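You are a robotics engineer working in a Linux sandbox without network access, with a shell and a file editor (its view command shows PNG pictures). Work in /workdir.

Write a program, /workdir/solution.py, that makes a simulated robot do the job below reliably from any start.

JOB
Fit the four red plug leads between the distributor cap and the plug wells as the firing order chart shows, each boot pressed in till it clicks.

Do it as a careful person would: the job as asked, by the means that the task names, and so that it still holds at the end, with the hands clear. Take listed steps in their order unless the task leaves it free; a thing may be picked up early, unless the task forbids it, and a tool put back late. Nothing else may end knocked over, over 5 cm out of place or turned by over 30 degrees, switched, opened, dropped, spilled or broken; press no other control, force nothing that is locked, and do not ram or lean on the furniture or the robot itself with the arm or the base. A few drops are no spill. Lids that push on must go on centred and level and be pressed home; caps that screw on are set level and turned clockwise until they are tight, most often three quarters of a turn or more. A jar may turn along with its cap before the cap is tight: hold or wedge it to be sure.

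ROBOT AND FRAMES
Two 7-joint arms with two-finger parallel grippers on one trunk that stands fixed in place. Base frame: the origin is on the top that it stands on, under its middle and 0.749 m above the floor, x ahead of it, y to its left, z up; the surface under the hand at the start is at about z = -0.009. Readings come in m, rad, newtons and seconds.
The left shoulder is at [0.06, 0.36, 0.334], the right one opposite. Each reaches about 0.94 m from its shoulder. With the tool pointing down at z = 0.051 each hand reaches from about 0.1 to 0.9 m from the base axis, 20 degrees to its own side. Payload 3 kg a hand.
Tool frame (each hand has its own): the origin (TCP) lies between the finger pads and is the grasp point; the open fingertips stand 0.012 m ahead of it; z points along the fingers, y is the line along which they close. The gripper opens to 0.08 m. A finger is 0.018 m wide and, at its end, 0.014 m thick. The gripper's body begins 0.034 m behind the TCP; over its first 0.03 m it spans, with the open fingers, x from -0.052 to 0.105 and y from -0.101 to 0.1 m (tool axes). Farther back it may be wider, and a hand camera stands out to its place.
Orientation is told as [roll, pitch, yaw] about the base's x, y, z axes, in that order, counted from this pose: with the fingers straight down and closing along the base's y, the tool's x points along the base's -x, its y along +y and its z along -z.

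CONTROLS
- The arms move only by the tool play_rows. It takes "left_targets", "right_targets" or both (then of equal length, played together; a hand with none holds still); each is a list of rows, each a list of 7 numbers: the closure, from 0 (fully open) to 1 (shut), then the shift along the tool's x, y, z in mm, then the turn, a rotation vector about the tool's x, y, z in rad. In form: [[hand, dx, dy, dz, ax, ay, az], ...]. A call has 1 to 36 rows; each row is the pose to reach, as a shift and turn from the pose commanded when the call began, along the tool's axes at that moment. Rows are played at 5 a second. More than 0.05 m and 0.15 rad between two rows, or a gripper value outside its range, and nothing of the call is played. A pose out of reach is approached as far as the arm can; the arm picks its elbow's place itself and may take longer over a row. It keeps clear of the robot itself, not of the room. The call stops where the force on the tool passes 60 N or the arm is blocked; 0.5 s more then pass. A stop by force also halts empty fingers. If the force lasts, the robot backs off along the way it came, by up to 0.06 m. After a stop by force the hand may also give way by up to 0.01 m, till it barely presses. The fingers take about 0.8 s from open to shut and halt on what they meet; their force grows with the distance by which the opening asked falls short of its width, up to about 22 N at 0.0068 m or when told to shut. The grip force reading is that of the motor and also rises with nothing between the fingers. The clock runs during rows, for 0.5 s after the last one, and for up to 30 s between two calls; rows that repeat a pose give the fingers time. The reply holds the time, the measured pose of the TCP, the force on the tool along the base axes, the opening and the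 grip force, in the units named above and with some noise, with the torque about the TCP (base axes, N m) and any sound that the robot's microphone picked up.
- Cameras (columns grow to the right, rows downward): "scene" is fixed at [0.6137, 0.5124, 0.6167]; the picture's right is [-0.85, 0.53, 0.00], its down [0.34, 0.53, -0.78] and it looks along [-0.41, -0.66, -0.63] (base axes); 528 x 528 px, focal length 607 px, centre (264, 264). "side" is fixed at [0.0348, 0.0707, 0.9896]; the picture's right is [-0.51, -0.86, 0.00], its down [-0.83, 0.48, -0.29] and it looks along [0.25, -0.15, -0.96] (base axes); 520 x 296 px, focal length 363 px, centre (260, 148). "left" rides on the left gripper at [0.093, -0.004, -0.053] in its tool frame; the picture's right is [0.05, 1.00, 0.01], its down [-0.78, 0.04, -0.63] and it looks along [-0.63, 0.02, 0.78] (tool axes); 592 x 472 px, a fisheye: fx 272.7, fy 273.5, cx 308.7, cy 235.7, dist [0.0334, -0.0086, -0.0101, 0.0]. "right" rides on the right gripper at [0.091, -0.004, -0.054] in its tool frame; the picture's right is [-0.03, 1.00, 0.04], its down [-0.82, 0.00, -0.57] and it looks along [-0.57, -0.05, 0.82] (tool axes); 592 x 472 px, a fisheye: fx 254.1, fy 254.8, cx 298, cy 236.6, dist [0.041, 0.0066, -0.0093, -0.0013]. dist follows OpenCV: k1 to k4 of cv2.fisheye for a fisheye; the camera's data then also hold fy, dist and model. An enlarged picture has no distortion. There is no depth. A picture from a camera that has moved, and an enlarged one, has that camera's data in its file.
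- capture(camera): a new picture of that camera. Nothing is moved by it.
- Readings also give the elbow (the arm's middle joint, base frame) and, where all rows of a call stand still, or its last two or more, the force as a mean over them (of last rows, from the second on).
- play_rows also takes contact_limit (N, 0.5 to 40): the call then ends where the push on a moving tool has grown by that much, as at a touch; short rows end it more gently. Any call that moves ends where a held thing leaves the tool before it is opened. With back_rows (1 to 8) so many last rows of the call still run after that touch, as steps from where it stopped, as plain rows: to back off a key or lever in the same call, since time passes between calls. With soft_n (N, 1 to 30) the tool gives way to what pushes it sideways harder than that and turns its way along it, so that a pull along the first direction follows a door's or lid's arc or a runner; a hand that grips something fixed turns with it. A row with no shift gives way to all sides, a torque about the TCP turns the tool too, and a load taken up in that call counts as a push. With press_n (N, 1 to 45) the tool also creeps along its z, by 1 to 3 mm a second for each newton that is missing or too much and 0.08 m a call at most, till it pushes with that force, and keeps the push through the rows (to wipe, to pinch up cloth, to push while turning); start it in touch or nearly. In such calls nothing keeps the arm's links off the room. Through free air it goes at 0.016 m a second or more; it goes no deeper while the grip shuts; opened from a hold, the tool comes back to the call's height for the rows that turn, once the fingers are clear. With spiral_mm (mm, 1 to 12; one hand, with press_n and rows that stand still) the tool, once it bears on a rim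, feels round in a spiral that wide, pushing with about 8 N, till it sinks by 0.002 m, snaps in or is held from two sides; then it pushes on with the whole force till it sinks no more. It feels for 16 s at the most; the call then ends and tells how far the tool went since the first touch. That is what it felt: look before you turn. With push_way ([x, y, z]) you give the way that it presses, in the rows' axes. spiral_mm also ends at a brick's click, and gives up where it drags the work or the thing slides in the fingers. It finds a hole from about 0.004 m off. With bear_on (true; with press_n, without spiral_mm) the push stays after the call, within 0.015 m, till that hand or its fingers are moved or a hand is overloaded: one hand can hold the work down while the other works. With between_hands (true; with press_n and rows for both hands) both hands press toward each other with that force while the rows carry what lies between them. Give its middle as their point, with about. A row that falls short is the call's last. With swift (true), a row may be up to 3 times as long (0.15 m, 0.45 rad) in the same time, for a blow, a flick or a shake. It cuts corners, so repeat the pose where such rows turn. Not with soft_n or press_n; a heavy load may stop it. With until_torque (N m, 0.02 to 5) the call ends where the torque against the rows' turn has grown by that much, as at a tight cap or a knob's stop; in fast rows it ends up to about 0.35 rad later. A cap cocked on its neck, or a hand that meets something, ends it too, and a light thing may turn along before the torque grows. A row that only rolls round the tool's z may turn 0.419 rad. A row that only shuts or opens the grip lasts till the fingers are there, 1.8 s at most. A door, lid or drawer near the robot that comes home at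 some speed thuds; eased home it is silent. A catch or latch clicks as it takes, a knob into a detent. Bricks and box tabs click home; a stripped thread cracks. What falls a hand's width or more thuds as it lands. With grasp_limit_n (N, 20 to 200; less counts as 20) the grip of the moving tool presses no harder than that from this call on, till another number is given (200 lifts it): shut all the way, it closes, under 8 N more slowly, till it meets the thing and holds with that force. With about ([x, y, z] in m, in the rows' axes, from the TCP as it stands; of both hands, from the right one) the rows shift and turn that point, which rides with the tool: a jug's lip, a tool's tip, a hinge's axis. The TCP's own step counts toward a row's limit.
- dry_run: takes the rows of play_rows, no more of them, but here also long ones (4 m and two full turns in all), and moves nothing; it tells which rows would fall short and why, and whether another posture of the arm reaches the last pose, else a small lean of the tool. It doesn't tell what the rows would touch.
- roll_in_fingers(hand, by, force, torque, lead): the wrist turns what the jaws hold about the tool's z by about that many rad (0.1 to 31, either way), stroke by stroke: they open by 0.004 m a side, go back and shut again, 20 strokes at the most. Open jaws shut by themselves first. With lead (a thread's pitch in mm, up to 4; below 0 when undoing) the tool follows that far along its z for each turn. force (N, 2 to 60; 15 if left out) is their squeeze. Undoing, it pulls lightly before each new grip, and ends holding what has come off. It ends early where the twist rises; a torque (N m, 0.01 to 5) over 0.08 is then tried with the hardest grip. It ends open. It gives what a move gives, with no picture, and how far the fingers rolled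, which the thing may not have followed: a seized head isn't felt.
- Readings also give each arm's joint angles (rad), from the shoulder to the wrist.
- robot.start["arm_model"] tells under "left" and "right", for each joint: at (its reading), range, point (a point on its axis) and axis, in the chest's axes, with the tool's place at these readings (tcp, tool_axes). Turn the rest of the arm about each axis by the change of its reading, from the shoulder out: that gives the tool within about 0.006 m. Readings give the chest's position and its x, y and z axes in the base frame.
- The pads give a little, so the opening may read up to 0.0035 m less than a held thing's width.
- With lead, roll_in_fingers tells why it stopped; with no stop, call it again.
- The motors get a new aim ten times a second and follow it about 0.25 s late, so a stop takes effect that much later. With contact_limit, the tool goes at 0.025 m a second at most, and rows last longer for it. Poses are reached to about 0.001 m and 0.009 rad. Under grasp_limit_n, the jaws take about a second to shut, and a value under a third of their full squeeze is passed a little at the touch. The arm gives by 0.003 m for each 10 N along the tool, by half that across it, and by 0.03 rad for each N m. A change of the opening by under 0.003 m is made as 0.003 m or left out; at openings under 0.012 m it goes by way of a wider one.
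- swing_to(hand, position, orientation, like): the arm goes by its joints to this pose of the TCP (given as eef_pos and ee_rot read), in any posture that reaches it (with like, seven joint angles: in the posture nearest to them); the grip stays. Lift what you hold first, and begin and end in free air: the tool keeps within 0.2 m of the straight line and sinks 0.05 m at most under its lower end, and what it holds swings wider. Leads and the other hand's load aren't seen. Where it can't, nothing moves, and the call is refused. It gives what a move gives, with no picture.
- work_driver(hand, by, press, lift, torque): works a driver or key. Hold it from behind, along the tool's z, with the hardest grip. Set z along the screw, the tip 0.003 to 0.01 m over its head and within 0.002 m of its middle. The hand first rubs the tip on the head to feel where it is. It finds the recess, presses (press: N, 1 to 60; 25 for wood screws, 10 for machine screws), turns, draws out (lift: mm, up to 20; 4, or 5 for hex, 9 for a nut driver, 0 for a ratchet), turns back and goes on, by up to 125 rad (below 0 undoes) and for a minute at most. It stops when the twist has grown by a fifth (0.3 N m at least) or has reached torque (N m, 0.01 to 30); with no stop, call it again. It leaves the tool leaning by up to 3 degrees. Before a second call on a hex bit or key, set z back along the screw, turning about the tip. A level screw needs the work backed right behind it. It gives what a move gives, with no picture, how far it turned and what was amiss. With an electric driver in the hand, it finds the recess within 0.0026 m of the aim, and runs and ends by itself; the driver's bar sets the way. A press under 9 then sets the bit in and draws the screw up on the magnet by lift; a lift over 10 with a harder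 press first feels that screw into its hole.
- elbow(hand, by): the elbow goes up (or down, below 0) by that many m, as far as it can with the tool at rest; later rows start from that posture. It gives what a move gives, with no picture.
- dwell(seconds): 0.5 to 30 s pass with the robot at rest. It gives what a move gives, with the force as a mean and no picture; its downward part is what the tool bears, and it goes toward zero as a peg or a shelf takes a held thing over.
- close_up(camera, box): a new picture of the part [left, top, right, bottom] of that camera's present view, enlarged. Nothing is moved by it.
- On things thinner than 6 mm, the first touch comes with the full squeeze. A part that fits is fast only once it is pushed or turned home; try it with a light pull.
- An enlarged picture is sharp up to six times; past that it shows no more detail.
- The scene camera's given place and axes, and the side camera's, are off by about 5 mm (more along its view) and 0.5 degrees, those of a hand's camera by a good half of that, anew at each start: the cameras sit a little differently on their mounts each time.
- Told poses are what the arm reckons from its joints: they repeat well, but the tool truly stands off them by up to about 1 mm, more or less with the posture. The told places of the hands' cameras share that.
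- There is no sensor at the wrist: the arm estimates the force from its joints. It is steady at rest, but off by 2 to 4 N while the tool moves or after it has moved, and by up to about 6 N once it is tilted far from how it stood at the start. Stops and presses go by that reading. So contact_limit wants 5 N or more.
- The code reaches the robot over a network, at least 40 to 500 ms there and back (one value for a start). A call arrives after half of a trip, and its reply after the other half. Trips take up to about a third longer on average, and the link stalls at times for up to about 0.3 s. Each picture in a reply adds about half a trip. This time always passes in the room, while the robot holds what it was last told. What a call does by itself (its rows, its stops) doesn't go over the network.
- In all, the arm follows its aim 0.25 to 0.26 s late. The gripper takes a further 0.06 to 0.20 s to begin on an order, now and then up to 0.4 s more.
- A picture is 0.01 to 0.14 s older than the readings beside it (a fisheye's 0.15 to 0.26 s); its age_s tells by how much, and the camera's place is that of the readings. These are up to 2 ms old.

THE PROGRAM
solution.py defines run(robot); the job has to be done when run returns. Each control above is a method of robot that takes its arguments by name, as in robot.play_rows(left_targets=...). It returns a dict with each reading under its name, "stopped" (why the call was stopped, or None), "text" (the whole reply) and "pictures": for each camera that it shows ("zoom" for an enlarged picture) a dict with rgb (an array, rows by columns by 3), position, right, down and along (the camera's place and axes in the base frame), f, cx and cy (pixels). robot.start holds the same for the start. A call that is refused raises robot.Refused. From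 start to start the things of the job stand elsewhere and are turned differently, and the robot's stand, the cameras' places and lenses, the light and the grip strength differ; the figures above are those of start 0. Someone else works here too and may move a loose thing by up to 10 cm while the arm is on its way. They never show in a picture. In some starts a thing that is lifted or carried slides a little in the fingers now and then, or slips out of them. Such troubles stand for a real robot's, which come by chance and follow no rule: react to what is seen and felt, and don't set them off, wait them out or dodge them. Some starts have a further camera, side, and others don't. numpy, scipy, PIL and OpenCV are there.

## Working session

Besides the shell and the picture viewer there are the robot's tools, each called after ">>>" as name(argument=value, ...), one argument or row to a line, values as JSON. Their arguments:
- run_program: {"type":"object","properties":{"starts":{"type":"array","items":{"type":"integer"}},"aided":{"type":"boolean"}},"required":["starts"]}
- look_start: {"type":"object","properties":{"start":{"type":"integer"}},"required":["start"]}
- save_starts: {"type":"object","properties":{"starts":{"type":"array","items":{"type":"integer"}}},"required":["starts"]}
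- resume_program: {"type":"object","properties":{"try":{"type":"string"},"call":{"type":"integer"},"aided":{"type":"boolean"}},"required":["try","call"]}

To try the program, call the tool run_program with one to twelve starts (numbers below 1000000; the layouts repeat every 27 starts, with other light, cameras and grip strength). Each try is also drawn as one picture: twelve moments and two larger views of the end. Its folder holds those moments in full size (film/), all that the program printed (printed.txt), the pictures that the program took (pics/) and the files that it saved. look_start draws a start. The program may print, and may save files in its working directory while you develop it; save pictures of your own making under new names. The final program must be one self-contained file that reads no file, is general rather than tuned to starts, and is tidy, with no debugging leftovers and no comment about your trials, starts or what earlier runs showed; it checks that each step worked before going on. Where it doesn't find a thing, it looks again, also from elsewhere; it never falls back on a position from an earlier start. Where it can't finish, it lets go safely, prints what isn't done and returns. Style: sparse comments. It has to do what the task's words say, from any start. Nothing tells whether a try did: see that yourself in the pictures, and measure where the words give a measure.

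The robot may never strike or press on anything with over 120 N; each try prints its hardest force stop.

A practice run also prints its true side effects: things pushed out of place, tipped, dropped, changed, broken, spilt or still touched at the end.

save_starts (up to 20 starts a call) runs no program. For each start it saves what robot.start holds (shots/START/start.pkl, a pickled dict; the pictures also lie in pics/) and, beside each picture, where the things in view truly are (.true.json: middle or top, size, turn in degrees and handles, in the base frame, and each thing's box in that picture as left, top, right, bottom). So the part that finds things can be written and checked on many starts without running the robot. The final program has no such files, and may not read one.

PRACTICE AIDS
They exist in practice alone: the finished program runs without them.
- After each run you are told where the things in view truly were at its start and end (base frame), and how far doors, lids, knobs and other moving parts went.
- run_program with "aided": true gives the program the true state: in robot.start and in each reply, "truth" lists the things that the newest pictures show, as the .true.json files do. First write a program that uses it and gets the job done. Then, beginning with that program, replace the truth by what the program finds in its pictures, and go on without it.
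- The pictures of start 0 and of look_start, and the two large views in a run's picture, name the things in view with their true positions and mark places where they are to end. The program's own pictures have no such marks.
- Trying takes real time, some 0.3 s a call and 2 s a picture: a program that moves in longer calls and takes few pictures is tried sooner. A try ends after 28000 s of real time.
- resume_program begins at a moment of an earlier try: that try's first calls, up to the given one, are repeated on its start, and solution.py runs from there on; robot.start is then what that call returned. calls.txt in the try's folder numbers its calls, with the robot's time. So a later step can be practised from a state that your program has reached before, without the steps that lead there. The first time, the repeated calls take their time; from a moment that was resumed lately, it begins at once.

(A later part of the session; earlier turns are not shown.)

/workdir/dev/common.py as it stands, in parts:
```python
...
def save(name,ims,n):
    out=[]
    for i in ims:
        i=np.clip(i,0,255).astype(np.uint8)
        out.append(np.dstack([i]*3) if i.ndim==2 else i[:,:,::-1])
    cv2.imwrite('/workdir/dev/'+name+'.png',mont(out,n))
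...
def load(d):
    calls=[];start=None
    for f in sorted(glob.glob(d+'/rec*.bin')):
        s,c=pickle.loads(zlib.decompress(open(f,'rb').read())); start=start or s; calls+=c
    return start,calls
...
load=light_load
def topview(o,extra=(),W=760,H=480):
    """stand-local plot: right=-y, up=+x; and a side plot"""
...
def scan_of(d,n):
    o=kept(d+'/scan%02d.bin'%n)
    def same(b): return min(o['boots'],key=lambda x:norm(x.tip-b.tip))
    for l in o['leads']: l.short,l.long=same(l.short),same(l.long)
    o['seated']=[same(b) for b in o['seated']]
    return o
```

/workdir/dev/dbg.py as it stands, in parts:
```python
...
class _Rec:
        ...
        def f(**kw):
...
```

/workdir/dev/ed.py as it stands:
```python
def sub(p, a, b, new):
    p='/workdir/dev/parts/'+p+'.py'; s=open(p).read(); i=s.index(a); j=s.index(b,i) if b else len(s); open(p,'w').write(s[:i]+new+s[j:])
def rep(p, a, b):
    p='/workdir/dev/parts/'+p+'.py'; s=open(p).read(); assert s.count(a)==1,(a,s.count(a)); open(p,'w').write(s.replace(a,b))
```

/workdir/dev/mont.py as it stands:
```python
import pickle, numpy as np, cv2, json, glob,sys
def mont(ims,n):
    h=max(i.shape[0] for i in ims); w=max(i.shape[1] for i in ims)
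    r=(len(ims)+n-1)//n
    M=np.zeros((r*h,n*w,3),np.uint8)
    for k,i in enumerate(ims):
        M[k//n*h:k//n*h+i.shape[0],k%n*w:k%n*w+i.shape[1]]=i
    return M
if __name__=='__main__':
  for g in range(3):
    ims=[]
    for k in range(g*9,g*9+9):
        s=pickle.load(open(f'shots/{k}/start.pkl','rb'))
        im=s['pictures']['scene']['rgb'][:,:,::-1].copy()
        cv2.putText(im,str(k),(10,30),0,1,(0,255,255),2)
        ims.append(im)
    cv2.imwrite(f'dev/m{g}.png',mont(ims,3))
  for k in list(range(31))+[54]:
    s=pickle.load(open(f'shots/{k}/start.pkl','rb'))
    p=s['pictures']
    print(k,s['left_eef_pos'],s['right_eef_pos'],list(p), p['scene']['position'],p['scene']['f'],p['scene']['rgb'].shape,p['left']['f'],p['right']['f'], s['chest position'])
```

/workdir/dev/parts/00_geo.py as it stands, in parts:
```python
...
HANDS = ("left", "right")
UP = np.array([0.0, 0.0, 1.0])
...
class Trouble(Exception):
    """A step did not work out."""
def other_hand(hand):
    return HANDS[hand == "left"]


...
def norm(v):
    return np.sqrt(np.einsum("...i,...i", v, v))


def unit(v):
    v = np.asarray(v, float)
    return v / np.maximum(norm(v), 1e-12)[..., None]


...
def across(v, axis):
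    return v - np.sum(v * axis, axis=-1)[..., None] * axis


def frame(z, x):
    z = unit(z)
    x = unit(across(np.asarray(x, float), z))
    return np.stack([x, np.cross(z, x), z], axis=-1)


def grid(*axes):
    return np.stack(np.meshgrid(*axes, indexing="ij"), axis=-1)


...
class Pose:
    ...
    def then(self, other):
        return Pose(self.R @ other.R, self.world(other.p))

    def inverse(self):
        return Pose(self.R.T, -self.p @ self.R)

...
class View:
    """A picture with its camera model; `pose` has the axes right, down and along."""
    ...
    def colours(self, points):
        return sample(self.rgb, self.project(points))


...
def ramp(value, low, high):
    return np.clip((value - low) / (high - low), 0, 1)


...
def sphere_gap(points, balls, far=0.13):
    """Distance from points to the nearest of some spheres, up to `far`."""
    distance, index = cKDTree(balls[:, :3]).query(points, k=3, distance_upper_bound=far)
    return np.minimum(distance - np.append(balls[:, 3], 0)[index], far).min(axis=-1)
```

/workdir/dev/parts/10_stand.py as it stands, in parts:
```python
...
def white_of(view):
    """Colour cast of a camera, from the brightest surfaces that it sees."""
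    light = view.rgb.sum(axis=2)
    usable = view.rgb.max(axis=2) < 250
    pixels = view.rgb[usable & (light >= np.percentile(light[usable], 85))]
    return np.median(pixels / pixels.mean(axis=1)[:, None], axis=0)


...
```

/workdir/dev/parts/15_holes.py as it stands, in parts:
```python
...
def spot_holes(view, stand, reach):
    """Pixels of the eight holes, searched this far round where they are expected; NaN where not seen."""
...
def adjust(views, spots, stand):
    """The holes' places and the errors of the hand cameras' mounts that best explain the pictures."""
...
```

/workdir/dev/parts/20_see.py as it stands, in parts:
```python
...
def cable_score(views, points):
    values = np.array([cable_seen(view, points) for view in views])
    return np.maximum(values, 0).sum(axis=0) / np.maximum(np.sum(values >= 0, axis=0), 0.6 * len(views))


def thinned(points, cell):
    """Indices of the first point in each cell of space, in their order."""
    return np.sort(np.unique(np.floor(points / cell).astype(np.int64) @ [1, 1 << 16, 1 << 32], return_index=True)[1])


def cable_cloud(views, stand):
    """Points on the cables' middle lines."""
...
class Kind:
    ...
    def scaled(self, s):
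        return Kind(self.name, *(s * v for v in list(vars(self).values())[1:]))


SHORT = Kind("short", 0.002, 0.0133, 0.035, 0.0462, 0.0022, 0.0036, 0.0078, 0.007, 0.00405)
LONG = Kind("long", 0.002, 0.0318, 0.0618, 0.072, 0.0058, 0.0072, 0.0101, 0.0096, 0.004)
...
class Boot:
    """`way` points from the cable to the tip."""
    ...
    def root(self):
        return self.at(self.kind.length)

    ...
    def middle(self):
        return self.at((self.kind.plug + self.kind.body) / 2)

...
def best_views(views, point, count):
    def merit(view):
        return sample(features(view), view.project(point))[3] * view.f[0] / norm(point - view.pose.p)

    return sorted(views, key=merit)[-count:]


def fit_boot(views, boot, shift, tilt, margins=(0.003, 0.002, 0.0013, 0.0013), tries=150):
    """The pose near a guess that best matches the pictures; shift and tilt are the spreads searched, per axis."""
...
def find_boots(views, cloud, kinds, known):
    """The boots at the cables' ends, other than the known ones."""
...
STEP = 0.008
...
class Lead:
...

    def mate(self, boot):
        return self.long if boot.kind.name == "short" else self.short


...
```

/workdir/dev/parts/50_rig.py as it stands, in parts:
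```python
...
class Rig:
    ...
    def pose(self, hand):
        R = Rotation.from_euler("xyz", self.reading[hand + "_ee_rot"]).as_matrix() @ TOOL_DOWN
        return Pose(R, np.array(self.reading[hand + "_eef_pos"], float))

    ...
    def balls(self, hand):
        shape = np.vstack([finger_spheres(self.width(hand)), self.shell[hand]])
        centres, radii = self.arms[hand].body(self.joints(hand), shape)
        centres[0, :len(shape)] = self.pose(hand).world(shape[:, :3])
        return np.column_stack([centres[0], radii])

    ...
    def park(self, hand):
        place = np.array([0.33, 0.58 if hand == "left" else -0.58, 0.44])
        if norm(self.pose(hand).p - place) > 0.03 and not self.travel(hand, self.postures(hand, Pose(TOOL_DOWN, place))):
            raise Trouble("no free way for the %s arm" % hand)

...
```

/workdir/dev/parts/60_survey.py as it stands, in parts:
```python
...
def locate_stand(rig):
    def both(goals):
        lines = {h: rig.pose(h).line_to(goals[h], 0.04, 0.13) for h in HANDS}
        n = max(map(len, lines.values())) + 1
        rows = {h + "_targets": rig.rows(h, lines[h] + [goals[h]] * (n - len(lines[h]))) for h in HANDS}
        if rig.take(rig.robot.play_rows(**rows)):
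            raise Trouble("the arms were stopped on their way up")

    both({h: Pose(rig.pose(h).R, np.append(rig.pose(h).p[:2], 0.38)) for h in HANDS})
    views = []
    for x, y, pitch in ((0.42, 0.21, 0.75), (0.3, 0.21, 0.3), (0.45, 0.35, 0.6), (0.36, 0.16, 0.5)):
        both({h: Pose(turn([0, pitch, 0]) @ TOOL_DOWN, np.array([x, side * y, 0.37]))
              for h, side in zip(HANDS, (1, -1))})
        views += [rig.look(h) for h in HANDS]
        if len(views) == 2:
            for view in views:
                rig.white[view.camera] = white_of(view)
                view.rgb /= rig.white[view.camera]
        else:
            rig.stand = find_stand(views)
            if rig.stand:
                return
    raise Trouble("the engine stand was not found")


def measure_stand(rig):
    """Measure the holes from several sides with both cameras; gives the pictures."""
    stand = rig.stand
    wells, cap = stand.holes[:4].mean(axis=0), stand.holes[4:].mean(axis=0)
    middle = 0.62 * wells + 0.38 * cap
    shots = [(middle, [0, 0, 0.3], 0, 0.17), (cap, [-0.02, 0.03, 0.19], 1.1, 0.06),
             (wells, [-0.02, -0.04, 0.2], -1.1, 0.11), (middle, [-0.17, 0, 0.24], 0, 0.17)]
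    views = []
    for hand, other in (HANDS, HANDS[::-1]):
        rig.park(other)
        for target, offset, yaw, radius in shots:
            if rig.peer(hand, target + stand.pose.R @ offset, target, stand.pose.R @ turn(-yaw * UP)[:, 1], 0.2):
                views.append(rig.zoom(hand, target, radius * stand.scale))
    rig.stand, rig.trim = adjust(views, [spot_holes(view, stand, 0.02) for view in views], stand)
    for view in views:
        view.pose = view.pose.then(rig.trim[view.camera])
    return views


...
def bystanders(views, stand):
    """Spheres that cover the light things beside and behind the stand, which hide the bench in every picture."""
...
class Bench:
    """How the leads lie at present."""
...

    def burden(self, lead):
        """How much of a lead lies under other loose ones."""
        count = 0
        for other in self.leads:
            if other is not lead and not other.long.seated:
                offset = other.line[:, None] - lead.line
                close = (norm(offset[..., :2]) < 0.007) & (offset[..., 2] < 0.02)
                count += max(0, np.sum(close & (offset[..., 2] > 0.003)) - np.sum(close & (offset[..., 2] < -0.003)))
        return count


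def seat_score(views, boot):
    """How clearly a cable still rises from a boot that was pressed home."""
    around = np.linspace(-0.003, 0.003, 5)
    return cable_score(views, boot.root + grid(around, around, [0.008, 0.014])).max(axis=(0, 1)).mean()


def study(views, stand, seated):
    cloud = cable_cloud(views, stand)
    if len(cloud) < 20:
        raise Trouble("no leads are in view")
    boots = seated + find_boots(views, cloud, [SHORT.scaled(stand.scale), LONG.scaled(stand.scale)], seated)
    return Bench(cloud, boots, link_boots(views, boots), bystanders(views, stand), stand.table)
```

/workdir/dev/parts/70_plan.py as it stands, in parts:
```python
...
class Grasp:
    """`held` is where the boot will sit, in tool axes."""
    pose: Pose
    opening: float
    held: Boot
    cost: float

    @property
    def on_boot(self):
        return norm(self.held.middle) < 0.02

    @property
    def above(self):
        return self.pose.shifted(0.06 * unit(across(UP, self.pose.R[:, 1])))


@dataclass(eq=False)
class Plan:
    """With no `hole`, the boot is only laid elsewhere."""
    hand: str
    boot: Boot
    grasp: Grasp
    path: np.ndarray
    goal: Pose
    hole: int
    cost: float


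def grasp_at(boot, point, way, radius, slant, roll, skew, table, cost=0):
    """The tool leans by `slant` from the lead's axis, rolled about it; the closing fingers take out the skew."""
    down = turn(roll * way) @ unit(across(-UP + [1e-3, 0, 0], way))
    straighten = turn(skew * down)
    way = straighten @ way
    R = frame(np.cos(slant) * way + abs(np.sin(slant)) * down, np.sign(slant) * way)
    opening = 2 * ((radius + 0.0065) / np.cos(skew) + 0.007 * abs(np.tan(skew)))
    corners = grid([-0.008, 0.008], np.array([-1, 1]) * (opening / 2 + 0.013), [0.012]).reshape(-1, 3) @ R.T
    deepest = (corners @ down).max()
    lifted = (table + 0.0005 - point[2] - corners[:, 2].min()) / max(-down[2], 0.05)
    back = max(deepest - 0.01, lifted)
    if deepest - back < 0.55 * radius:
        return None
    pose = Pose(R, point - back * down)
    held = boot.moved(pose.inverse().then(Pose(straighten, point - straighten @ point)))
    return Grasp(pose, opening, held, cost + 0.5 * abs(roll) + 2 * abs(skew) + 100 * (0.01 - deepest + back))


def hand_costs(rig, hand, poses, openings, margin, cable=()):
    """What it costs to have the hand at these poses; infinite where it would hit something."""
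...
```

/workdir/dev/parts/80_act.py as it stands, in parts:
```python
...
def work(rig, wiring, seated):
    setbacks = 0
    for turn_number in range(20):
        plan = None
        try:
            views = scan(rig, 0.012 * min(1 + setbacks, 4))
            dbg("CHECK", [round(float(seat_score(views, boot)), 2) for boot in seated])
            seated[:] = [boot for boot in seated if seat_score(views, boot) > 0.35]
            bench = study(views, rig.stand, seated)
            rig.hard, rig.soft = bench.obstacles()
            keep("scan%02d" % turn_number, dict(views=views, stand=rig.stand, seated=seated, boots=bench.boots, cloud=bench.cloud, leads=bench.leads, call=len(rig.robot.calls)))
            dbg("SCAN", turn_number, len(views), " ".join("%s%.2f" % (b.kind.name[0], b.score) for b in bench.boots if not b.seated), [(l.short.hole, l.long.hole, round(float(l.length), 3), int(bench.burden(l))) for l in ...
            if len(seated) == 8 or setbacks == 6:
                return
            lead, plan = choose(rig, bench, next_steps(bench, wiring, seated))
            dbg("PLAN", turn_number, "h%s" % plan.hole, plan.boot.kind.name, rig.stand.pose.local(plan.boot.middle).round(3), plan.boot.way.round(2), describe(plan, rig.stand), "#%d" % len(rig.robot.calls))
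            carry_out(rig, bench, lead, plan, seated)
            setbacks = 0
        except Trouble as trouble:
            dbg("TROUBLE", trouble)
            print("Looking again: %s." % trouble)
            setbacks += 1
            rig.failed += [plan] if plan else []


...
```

```bash
cd /workdir && cat > dev/d1.py <<'E'
exec(open('/workdir/dev/common.py').read())
import json
def dbg(*a): pass
def pic(f,cam):
    j=json.load(open(f[:-4]+'.json')); j['rgb']=cv2.imread(f)[:,:,::-1]; return View(j,cam)
for r in sys.argv[1:]:
    d='/workdir/runs/'+r
    start,calls=load(d)
    o=scan_of(d,0); S=o['stand']; n=o['call']
    cams=[c[1]['camera'] for k,c in enumerate(calls[:n]) if c[0]=='close_up']
    V=[pic(f,c) for f,c in zip(sorted(glob.glob(d+'/pics/???_zoom.png')),cams)]
    for h in HANDS:
        w=white_of(pic(sorted(glob.glob(d+'/pics/???_%s.png'%h))[2],h))
        for v in V:
            if v.camera==h: v.rgb/=w
    sp=[spot_holes(v,S,.01) for v in V]
    print(r,[int(np.isfinite(s[:,0]).sum()) for s in sp])
    St0=None
    for idx in (range(8),list(range(8))+list(range(len(V)-6,len(V)))):
        St,trim=adjust([V[i] for i in idx],[sp[i] for i in idx],S)
        if St0 is None: St0,trim0=St,trim
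        W=scan_of(d,0)['views']
        for v in W: v.pose=v.pose.then(trim0[v.camera].inverse()).then(trim[v.camera])
        B=[fit_boot(best_views(W,b.middle,5),b,.002,.03) for b in o['boots']]
        print('  table %.4f'%St.table,'low',np.round([1000*((b.balls()[:,2]-b.balls()[:,3]).min()-St.table) for b in B],1),'score %.3f'%np.mean([b.score for b in B]))
E
python3 dev/d1.py 017_start26 017_start24 017_start20 017_start17 017_start18
```

```text
017_start26 [8, 4, 4, 8, 8, 4, 4, 8, 8, 8, 8, 8, 4, 4, 4]
  table -0.0098 low [-4.7 -3.2 -5.7 -3.6 -5.3 -3.8 -3.2 -3.4] score 0.654
  table -0.0106 low [-2.  -0.6 -2.9 -1.  -2.5 -2.8 -1.9 -0.7] score 0.672
017_start24 [8, 4, 4, 8, 8, 4, 4, 8, 7, 6, 8, 8, 4, 7, 7]
  table -0.0084 low [ 0.2 -2.4 -2.5 -1.8 -2.3 -0.5 -3.1 -1.3] score 0.668
  table -0.0087 low [-0.7 -2.1 -1.5 -1.9 -1.8 -1.7 -2.7 -2. ] score 0.681
017_start20 [8, 4, 4, 8, 8, 4, 4, 8, 7, 8, 8, 8, 6, 7, 7]
  table -0.0079 low [-1.7 -2.2 -1.1 -3.  -1.4 -1.5 -2.3 -1.3] score 0.636
  table -0.0084 low [-1.3 -1.6 -0.5 -2.8 -0.8 -1.1 -1.3 -1.1] score 0.637
017_start17 [8, 4, 4, 8, 8, 4, 4, 8, 7, 8, 8, 8, 8, 7, 7]
  table -0.0032 low [-0.3 -0.4 -1.5 -0.8 -0.9 -0.7 -0.8 -2. ] score 0.713
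  table -0.0035 low [ 0.2 -0.  -1.4 -0.1 -0.3 -0.2 -0.5 -1.3] score 0.713
017_start18 [8, 4, 4, 7, 8, 4, 4, 8, 7, 4, 8, 8, 4, 3, 3]
  table -0.0006 low [-0.  -1.2 -0.5  0.1 -1.7 -2.  -2.1  0.3] score 0.597
  table -0.0009 low [-0.3 -1.2 -0.   0.1 -0.8 -1.  -1.3  0.7] score 0.597
```

```bash
cd /workdir && cat > /tmp/e.py <<'E'
exec(open('dev/ed.py').read())
rep('60_survey','''    shots = [(middle, [0, 0, 0.3], 0, 0.17), (cap, [-0.02, 0.03, 0.19], 1.1, 0.06),
             (wells, [-0.02, -0.04, 0.2], -1.1, 0.11), (middle, [-0.17, 0, 0.24], 0, 0.17)]
    views = []
    for hand, other in (HANDS, HANDS[::-1]):
        rig.park(other)
''','''    views = []
    for hand, side in zip(HANDS, (1, -1)):
        shots = [(middle, [0, 0, 0.3], 0, 0.17), (cap, [-0.02, 0.03, 0.19], 1.1, 0.06),
                 (wells, [-0.02, -0.04, 0.2], -1.1, 0.11), (middle, [-0.17, 0, 0.24], 0, 0.17),
                 (middle, [-0.15, 0.2 * side, 0.38], 0, 0.17), (middle, [0.08, 0.16 * side, 0.38], 0, 0.17)]
        rig.park(other_hand(hand))
''')
rep('60_survey','''    boots = seated + find_boots(views, cloud, [SHORT.scaled(stand.scale), LONG.scaled(stand.scale)], seated)
''','''    boots = seated + find_boots(views, cloud, [SHORT.scaled(stand.scale), LONG.scaled(stand.scale)], seated)
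    for boot in boots:
        boot.tip[2] += max(0, stand.table - 0.0005 - np.min(boot.balls() @ [0, 0, 1, -1]))
''')
E
python3 /tmp/e.py; python3 dev/sum.py 017_start20; cat dev/c14.py
```

```text
== 017_start20
0) llllssss -- -- -- -- | h5 s (-23,20,0) r c3.3 g0.4 sl50 ro0 sk0 az36 #47 P33!
1) llllsss 5- -- -- -- | h2 l (-22,13,3) l c3.2 g0.8 sl50 ro33 sk-15 az-22 #100 H1(.51,1mm,6°) ref P27!
2) lllsss 52 -- -- -- | h6 s (-17,32,1) r c3.8 g1.3 sl64 ro-8 sk0 az28 #158 P27! STOP#192 T:a move was stopped (right hand): the for T:something pulled at the right hand
4) lllss 52 6- -- -- | h3 l (-12,-13,4) l c3.4 g0.7 sl50 ro10 sk-15 az-12 #216 P33!
5) llss 52 63 -- -- | h4 s (-15,15,0) l c3.6 g1.0 sl50 ro0 sk-15 az-70 #270 P21!
6) lls 52 63 4- -- | h0 l (-10,-14,4) r c3.4 g0.4 sl50 ro-29 sk0 az12 #320 P27!
7) ls 52 63 40 -- T:no way to take the next boot
8) ls 52 63 40 -- T:no way to take the next boot
9) ls 52 63 40 -- T:no way to take the next boot
10) ls 52 63 40 -- T:no way to take the next boot
11) ls 52 63 40 -- | h- s (-7,14,0) l c14.4 g9.5 sl57 ro4 sk-61 az96 #446 T:the fingers did not close on the lead
12) ls 52 63 40 -- T:no way to take the next boot
13) ls 52 63 40 --
cpu 206 rssMB 526
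exec(open('/workdir/dev/common.py').read())
np.set_printoptions(precision=3)
ims=[]
for a in sys.argv[1:]:
    d,n=a.split(':'); d='runs/'+d; o=scan_of(d,int(n)); rig=fake_rig(d,o['stand']); B=bench_of(o); rig.hard,rig.soft=B.obstacles()
    W=[(3,5,2),(4,6,3),(1,4,0),(2,7,1)]; t=time.time(); print('=====',a)
    ex=B.things
    try:
        lead,plan=choose(rig,B,next_steps(B,W,o['seated'])); print(plan.hole,describe(plan,rig.stand),rig.stand.pose.local(plan.grasp.pose.p),rig.stand.pose.local(plan.goal.p))
        sh=np.vstack([finger_spheres(plan.grasp.opening),rig.shell[plan.hand]]); ex=np.vstack([ex,np.column_stack([plan.grasp.pose.world(sh[:,:3]),sh[:,3]])])
    except Trouble as e: print(e)
    print('%.1fs'%(time.time()-t)); ims.append(cv2.resize(topview(o,ex),None,fx=.8,fy=.8,interpolation=cv2.INTER_AREA))
save('v',ims,2)
```

```bash
cd /workdir && python3 dev/c14.py 017_start20:0 017_start20:7 | grep -v "  plan" | tail -30
```

```text
===== 017_start20:0
5 r c3.4 g0.4 sl50 ro0 sk0 az36 [-0.239  0.204  0.015] [0.017 0.137 0.105]
7.9s
===== 017_start20:7
   place [-0.18   0.21   0.009] short 0.0 3.8
   place [-0.22   0.12   0.009] short 0.3 3.5
   place [-0.24   0.18   0.009] short 0.5 3.9
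  shift left 540 []
  shift right 540 []
no way to take the next boot
11.6s
```

View /workdir/dev/v.png

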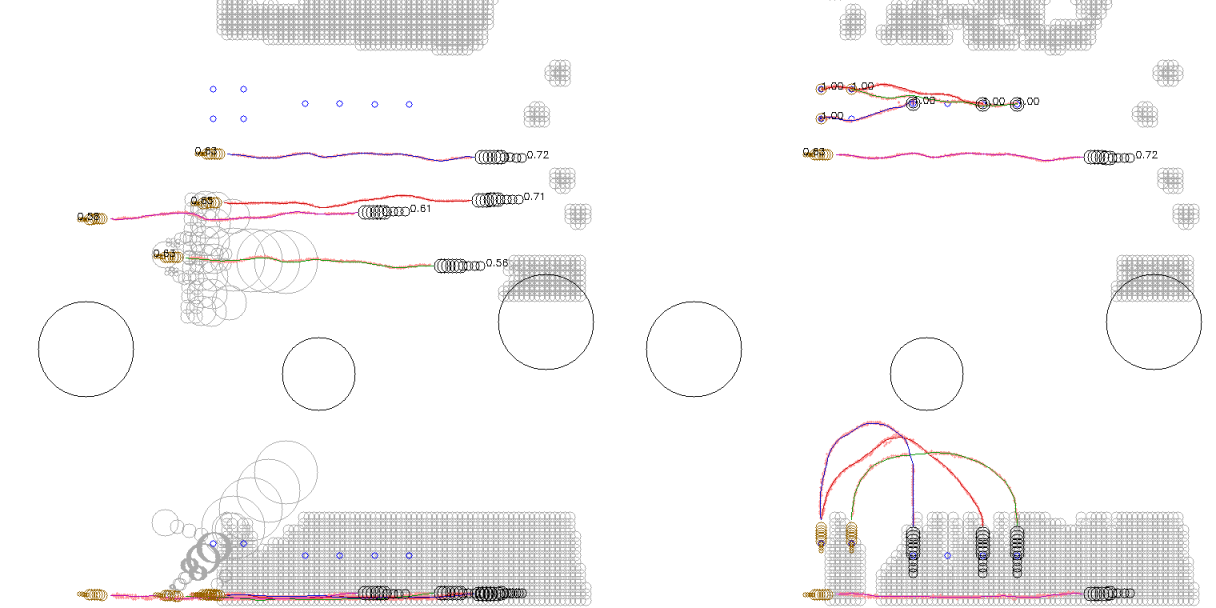

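```bash
cd /workdir && python3 dev/sum.py 017_start23; cat dev/c20.py; cat > dev/d2.py <<'E'
exec(open('/workdir/dev/common.py').read())
ims=[]
for a in sys.argv[1:]:
    d,n=a.split(':'); o=scan_of('runs/'+d,int(n)); ims.append(cv2.resize(topview(o)[40:],None,fx=.75,fy=.75,interpolation=cv2.INTER_AREA))
save('v',ims,min(3,len(ims)))
E
```

```text
== 017_start23
0) llllssss --* -- -- --* | h5 s (-10,32,0) r c4.2 g1.0 sl50 ro-1 sk-15 az22 #48 H1(.28,0mm,5°) P21!
1) llllsss -- --* -- T:the next lead was not made out
2) llllsss -- --* T:the next lead was not made out
3) llllsss -- --* -- T:the next lead was not made out
4) llllsss --* -- -- T:the next lead was not made out
5) llllsss -- --* -- T:the next lead was not made out
6) llllss -- --* T:the next lead was not made out
7) llllsss -- --* --
cpu 65 rssMB 552
exec(open('/workdir/dev/common.py').read())
ims=[]
for a in sys.argv[1:]:
    d,n=a.split(':'); o=kept('runs/%s/scan%02d.bin'%(d,int(n))); S=o['stand']
    P=S.pose.world(grid(np.arange(-.03,-.3,-.0012),np.arange(.36,-.33,-.0012),[.006])[:,:,0])
    vs=sorted(o['views'],key=lambda v:abs(S.pose.local(v.pose.p)[0]+.13)); l=[v for v in vs if v.camera=='left'][0]; r=[v for v in vs if v.camera=='right'][0]
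    im=np.where((S.pose.local(P)[...,1]>.04)[...,None],l.colours(P),r.colours(P)); im=np.ascontiguousarray(im)
    cv2.putText(im,a,(3,12),0,.45,(255,255,0),1); ims.append(im)
save('v',ims,2)
```

```bash
cd /workdir && cat > dev/d3.py <<'E'
exec(open('/workdir/dev/common.py').read())
ims=[]
for a in sys.argv[1:]:
    d,n,*k=a.split(':'); o=scan_of('runs/'+d,int(n))
    ims.append(cv2.resize(topview(o)[40:],(560,530),interpolation=cv2.INTER_AREA))
    for j in k: ims.append(cv2.resize(o['views'][int(j)].rgb[:530,140:700],(560,530)))
save('v',ims,3)
E
python3 dev/d3.py 017_start23:0:1:4 017_start23:1:1:4
```

```text
(no output)
```

View /workdir/dev/v.png

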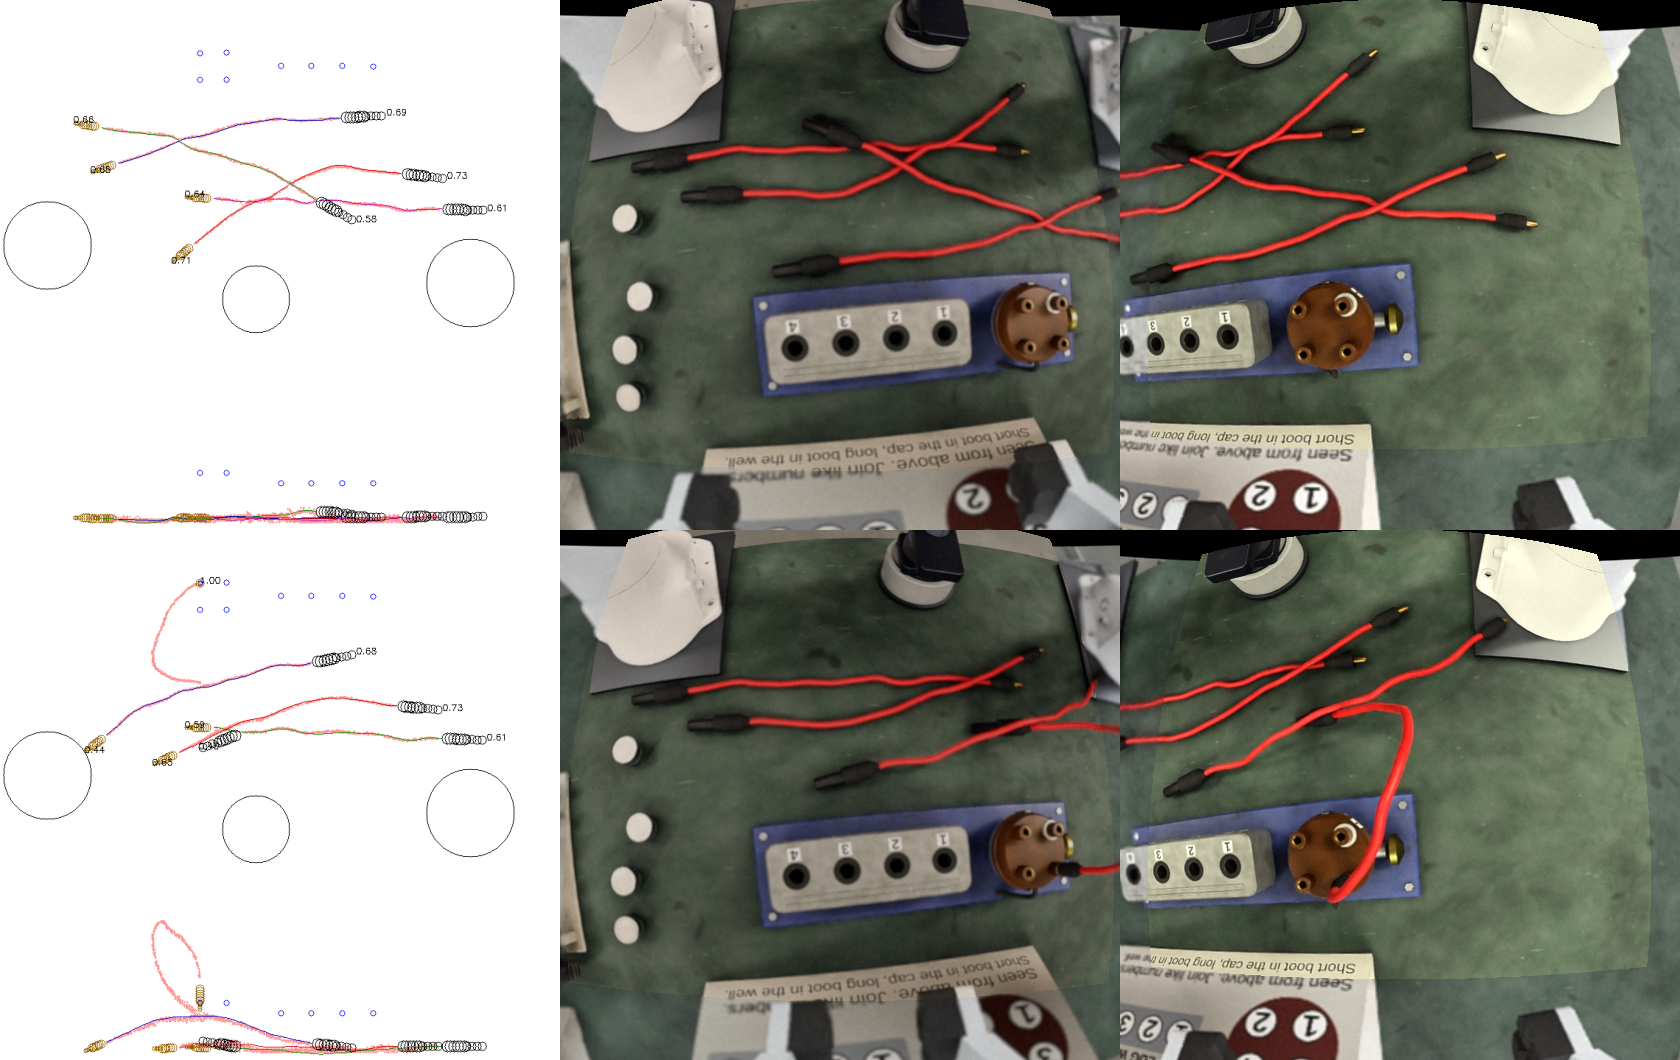

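```bash
cd /workdir && cat > dev/d4.py <<'E'
exec(open('/workdir/dev/common.py').read())
def centred(views,line):
    ways=unit(np.gradient(ndimage.gaussian_filter1d(line,1.5,axis=0,mode='nearest'),axis=0)); A=frame(ways,UP+[.01,0,0]+0*ways)
    g=np.linspace(-.005,.005,15); off=grid(g,g,[0]).reshape(-1,3)
    base=line.copy(); base[2:-2]=ndimage.gaussian_filter1d(line,1.2,axis=0)[2:-2]
    P=base[:,None]+off@A.transpose(0,2,1)
    s=ndimage.gaussian_filter1d(cable_score(views,P),1.2,axis=0)
    w=np.maximum(s-.9*s.max(1)[:,None],1e-9)
    return (P*w[...,None]).sum(1)/w.sum(1)[:,None]
ims=[]
for a in sys.argv[1:]:
    d,n=a.split(':'); o=scan_of('runs/'+d,int(n)); S=o['stand']; L=o['leads']; C=[centred(o['views'],l.line) for l in L]
    for i,j in itertools.combinations(range(len(L)),2):
        D=norm((C[i][:,None]-C[j])[...,:2])
        lab,m=ndimage.label(D<.007,np.ones((3,3)))
        for k in range(1,m+1):
            u,v=np.unravel_index(np.where(lab==k,D,9).argmin(),D.shape)
            z=lambda l,u:1000*(l[max(0,u-3):u+4,2].mean()-S.table)
            print(len(ims),a,i,j,'raw %.1f %.1f'%(z(L[i].line,u),z(L[j].line,v)),'fine %.1f %.1f'%(z(C[i],u),z(C[j],v)),(lab==k).sum())
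            w=unit(C[i][min(u+2,len(C[i])-1)]-C[i][max(u-2,0)]); F=frame(UP,w); g=np.linspace(-.035,.035,110)
            V=best_views(o['views'],C[i][u],1)[0]; im=np.ascontiguousarray(V.colours(C[i][u]+grid(g,g)[...,::-1]@F[:,:2].T))
            cv2.putText(im,'%d %+.1f'%(len(ims),z(C[i],u)-z(C[j],v)),(2,12),0,.4,(255,255,0),1); ims.append(im)
save('v',ims,10)
E
python3 dev/d4.py $(for d in runs/017_* runs/013_* runs/014_*; do echo $(basename $d):0; done)
```

```text
0 017_start23:0 0 1 raw 7.6 15.1 fine 7.1 14.6 3
1 017_start23:0 0 3 raw 7.0 5.9 fine 8.8 6.3 6
2 017_start23:0 1 2 raw 6.1 7.0 fine 5.7 7.8 1
3 017_start23:0 1 3 raw 19.9 3.8 fine 18.4 4.2 1
4 017_start25:0 1 2 raw 7.7 12.9 fine 6.5 13.2 4
5 013_start108:0 1 2 raw 5.2 14.3 fine 5.8 14.1 9
6 013_start108:0 1 2 raw 15.0 9.5 fine 14.2 9.0 8
7 013_start110:0 1 2 raw 11.1 6.6 fine 12.2 7.4 7
8 013_start119:0 2 3 raw 7.1 10.4 fine 8.5 11.3 6
9 013_start121:0 1 3 raw 14.4 12.4 fine 14.6 12.5 14
10 013_start122:0 1 2 raw 12.5 5.1 fine 12.3 3.6 5
11 013_start122:0 1 3 raw 5.9 9.9 fine 5.4 10.1 3
12 014_start1:0 1 2 raw 2.7 10.3 fine 2.6 10.4 4
```

View /workdir/dev/v.png

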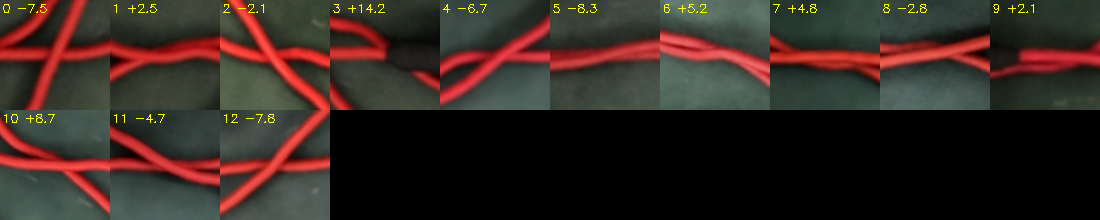

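```bash
cd /workdir && cat > /tmp/e.py <<'E'
exec(open('dev/ed.py').read())
sub('20_see','    def mate(self, boot):',None,'''    @property
    def course(self):
        """The middle line from tip to tip."""
        return np.vstack([np.linspace(self.short.tip, self.short.root, 7), self.line[1:-1],
                          np.linspace(self.long.root, self.long.tip, 10)])

    def mate(self, boot):
        return self.long if boot.kind.name == "short" else self.short


def follow_cable(views, start, boots):
    """Smooth lines along red cable from a boot, one step longer each time, as (lines, costs), the best first."""
    random = np.random.default_rng(3)
    cover = np.vstack([boot.balls() for boot in boots])
    lines, ways, costs = start.root[None, None], -start.way[None], np.zeros(1)
    for _ in range(int(0.52 / STEP)):
        parent = random.integers(0, len(ways), 5000)
        new = unit(ways[parent] + random.normal(0, 0.2, (len(parent), 3)))
        points = lines[parent, -1] + STEP * new
        miss = 1 - ramp(cable_score(views, points), 0.15, 0.75)
        miss *= np.where(sphere_gap(points, cover) < 0.008, 0.5, 1)
        total = costs[parent] + miss + 1.5 * norm(new - ways[parent]) ** 2
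        keep = np.argsort(total)
        keep = keep[thinned(points[keep] + 0.012 * new[keep], 0.004)[:250]]
        lines, ways, costs = np.hstack([lines[parent[keep]], points[keep, None]]), new[keep], total[keep]
        yield lines, costs


def arrivals(traces, end):
    """The (cost per step, line) of the traces that lead into a boot."""
    for lines, costs in traces:
        off, ways = lines[:, -1] - end.root, unit(lines[:, -1] - lines[:, -2])
        final = costs + (norm(across(off, end.way)) / 0.004) ** 2 + 3 * norm(ways - end.way) ** 2
        final[norm(off) > STEP] = np.inf
        if final.min() < np.inf:
            yield final.min() / lines.shape[1], np.vstack([lines[final.argmin(), :-1], end.root])


def centred(views, line):
    """The line moved onto the cable's middle."""
    smooth = line.copy()
    smooth[2:-2] = ndimage.gaussian_filter1d(line, 1.2, axis=0)[2:-2]
    axes, around = frame(np.gradient(smooth, axis=0), [0.3, 0.1, 1]), np.linspace(-0.004, 0.004, 13)
    points = smooth[:, None] + grid(around, around, [0]).reshape(-1, 3) @ axes.transpose(0, 2, 1)
    scores = ndimage.gaussian_filter1d(cable_score(views, points), 1.2, axis=0)
    weights = np.maximum(scores - 0.9 * scores.max(axis=1)[:, None], 1e-9)[..., None]
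    return np.sum(points * weights, axis=1) / weights.sum(axis=1)


def lead_of(start, end, line):
    return Lead(start, end, line) if start.kind.name == "short" else Lead(end, start, line[::-1])


def link_boots(views, boots, kinds, wells, lengths):
    """Pair the boots along their cables, which are all of one length; `lengths` gathers the measures of it."""
    shorts, longs = ([boot for boot in boots if boot.kind.name == kind.name] for kind in kinds)
    traces = {boot: list(follow_cable(views, boot, boots)) for boot in boots}
    options = []
    for short in shorts:
        fitted = [long for long in longs if short.seated and long.hole == wells[short.hole]]
        taken = [wells[other.hole] for other in shorts if other.seated]
        found = [(cost, lead_of(start, end, line)) for long in fitted or longs if fitted or long.hole not in taken
                 for start, end in ((short, long), (long, short)) for cost, line in arrivals(traces[start], end)]
        lengths += [lead.length for cost, lead in sorted(found, key=lambda option: option[0])[:1] if cost < 0.4]
        options += found
    if not lengths:
        return []
    length, costs, best = np.median(lengths), np.full((len(shorts), len(longs)), 0.55), {}
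    for cost, lead in options:
        cost, pair = cost + 0.1 * ((lead.length - length) / 0.025) ** 2, (shorts.index(lead.short), longs.index(lead.long))
        if cost < costs[pair]:
            costs[pair], best[pair] = cost, lead
    dbg('links', costs.round(2).tolist(), length)
    leads = [best[pair] for pair in zip(*linear_sum_assignment(costs)) if pair in best]
    # Where a boot's mate is hidden, it lies where the cable ends.
    for boot in boots:
        lines, costs = traces[boot][:round(length / STEP)][-1]
        alone = all(boot not in (lead.short, lead.long) for lead in leads)
        if alone and len(leads) < 4 and costs[0] < 0.4 * len(lines[0]):
            kind, way = kinds[boot in shorts], unit(lines[0, -1] - lines[0, -4])
            mate = Boot(kind, lines[0, -1] + kind.length * way, way)
            leads.append(lead_of(boot, fit_boot(best_views(views, mate.middle, 5), mate, 0.005, 0.15, tries=1500), lines[0]))
            dbg('guessed', kind.name, costs[0] / len(lines[0]), leads[-1].mate(boot).score)
    return [replace(lead, line=centred(views, lead.line)) for lead in leads]
''')
sub('60_survey','    def burden(self, lead):','def seat_score','''    def burden(self, lead):
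        """How often a lead passes under other loose ones; crossings near its short boot count more."""
        count, mine = 0, lead.course
        for theirs in (other.course for other in self.leads if other is not lead and not other.long.seated):
            apart = norm((mine[:, None] - theirs)[..., :2])
            labels, crossings = ndimage.label(apart < 0.006, np.ones((3, 3)))
            heights = [ndimage.uniform_filter1d(line[:, 2], 7) for line in (mine, theirs)]
            for k in range(crossings):
                i, j = ndimage.minimum_position(apart, labels, k + 1)
                count += (heights[0][i] < heights[1][j]) * (1.5 - i / len(mine))
        return count


''')
sub('60_survey','def study(',None,'''def study(views, stand, seated, wiring, lengths):
    cloud, kinds = cable_cloud(views, stand), [SHORT.scaled(stand.scale), LONG.scaled(stand.scale)]
    if len(cloud) < 20:
        raise Trouble("no leads are in view")
    boots = seated + find_boots(views, cloud, kinds, seated)
    leads = link_boots(views, boots, kinds, {tower: well for _, tower, well in wiring}, lengths)
    linked = [boot for lead in leads for boot in (lead.short, lead.long)]
    boots = list(dict.fromkeys(linked + (seated if len(leads) == 4 else boots)))
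    for boot in boots:
        boot.tip[2] += max(0, stand.table - 0.0005 - np.min(boot.balls() @ [0, 0, 1, -1]))
    return Bench(cloud, boots, leads, bystanders(views, stand), stand.table)
''')
rep('80_act','''    setbacks = 0
    for turn_number in range(20):''','''    setbacks, lengths = 0, []
    for turn_number in range(36):''')
rep('80_act','study(views, rig.stand, seated)','study(views, rig.stand, seated, wiring, lengths)')
rep('80_act','int(bench.burden(l))','int(np.ceil(bench.burden(l)))')
E
python3 /tmp/e.py; cat > dev/d5.py <<'E'
exec(open('/workdir/dev/common.py').read())
W=[(3,5,2),(4,6,3),(1,4,0),(2,7,1)]; ims=[]; LOG=[]
def dbg(*a): LOG.append(a)
for a in sys.argv[1:]:
    d,n=a.split(':')
    for n in n.split(','):
        o=scan_of('runs/'+d,int(n)); t=time.time(); LOG.clear()
        B=study(o['views'],o['stand'],o['seated'],W,[.393]*8)
        c=np.array(LOG[0][1])
        print(d,n,' '.join('%s%s(%.3f,%.1f)'%(l.short.hole,l.long.hole,l.length,B.burden(l)) for l in B.leads).replace('None','-'),np.sort(c,axis=1)[:,:2].tolist(),[(x[1],round(x[2],2),round(x[3],2)) for x in LOG[1:]],'%.0fs'%(time.time()-t))
        o.update(boots=B.boots,leads=B.leads,cloud=B.cloud); ims.append(cv2.resize(topview(o)[40:],None,fx=.62,fy=.62,interpolation=cv2.INTER_AREA))
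save('v',ims,min(4,len(ims)))
E
python3 dev/d5.py 017_start23:0,1,2,6 012_start0:0,3,5 017_start19:8,11,13
```

```text
017_start23 0 --(0.390,1.0) --(0.391,1.1) --(0.389,0.0) --(0.391,2.3) [[0.04, 0.53], [0.04, 0.09], [0.03, 0.16], [0.06, 0.55]] [] 8s
017_start23 1 --(0.389,0.0) --(0.389,1.4) --(0.391,0.0) 5-(0.389,0.6) [[0.55, 0.55], [0.02, 0.55], [0.03, 0.55], [0.02, 0.55]] [('long', np.float64(0.05), np.float32(0.41))] 6s
017_start23 2 --(0.390,0.0) --(0.391,1.4) --(0.391,0.0) 5-(0.389,0.6) [[0.55, 0.55], [0.02, 0.55], [0.03, 0.55], [0.02, 0.55]] [('long', np.float64(0.07), np.float32(0.39))] 6s
017_start23 6 --(0.390,0.0) --(0.390,1.4) 5-(0.393,0.0) --(0.391,0.0) [[0.55, 0.55], [0.02, 0.55], [0.04, 0.55], [0.27, 0.55]] [('long', np.float64(0.04), np.float32(0.35)), ('short', np.float64(0.03), np.float32(0.44))] 6s
012_start0 0 --(0.391,0.0) --(0.392,0.0) --(0.392,0.9) --(0.390,0.0) [[0.01, 0.55], [0.21, 0.55], [0.14, 0.55], [0.02, 0.55]] [] 6s
012_start0 3 52(0.394,0.0) 6-(0.393,0.8) --(0.392,2.2) --(0.390,0.0) [[0.02, 0.55], [0.13, 0.55], [0.12, 0.55], [0.02, 0.55]] [] 6s
012_start0 5 52(0.395,0.0) 6-(0.393,0.8) --(0.392,2.2) --(0.391,0.0) [[0.02, 0.55], [0.15, 0.55], [0.11, 0.55], [0.02, 0.55]] [] 6s
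017_start19 8 52(0.392,0.0) 63(0.393,0.0) 40(0.391,0.0) --(0.390,0.0) [[0.31, 0.55], [0.25, 0.55], [0.24, 0.55], [0.55, 0.55]] [('long', np.float64(0.26), np.float32(0.69))] 5s
017_start19 11 63(0.394,3.2) 40(0.391,0.7) 7-(0.395,0.9) 5-(0.391,0.0) [[0.55, 0.55], [0.33, 0.55], [0.3, 0.55], [0.27, 0.55]] [('long', np.float64(0.3), np.float32(0.16))] 5s
017_start19 13 52(0.392,0.7) 63(0.392,0.0) 40(0.392,0.7) 7-(0.393,0.0) [[0.27, 0.55], [0.23, 0.55], [0.26, 0.55], [0.23, 0.55]] [] 5s
```

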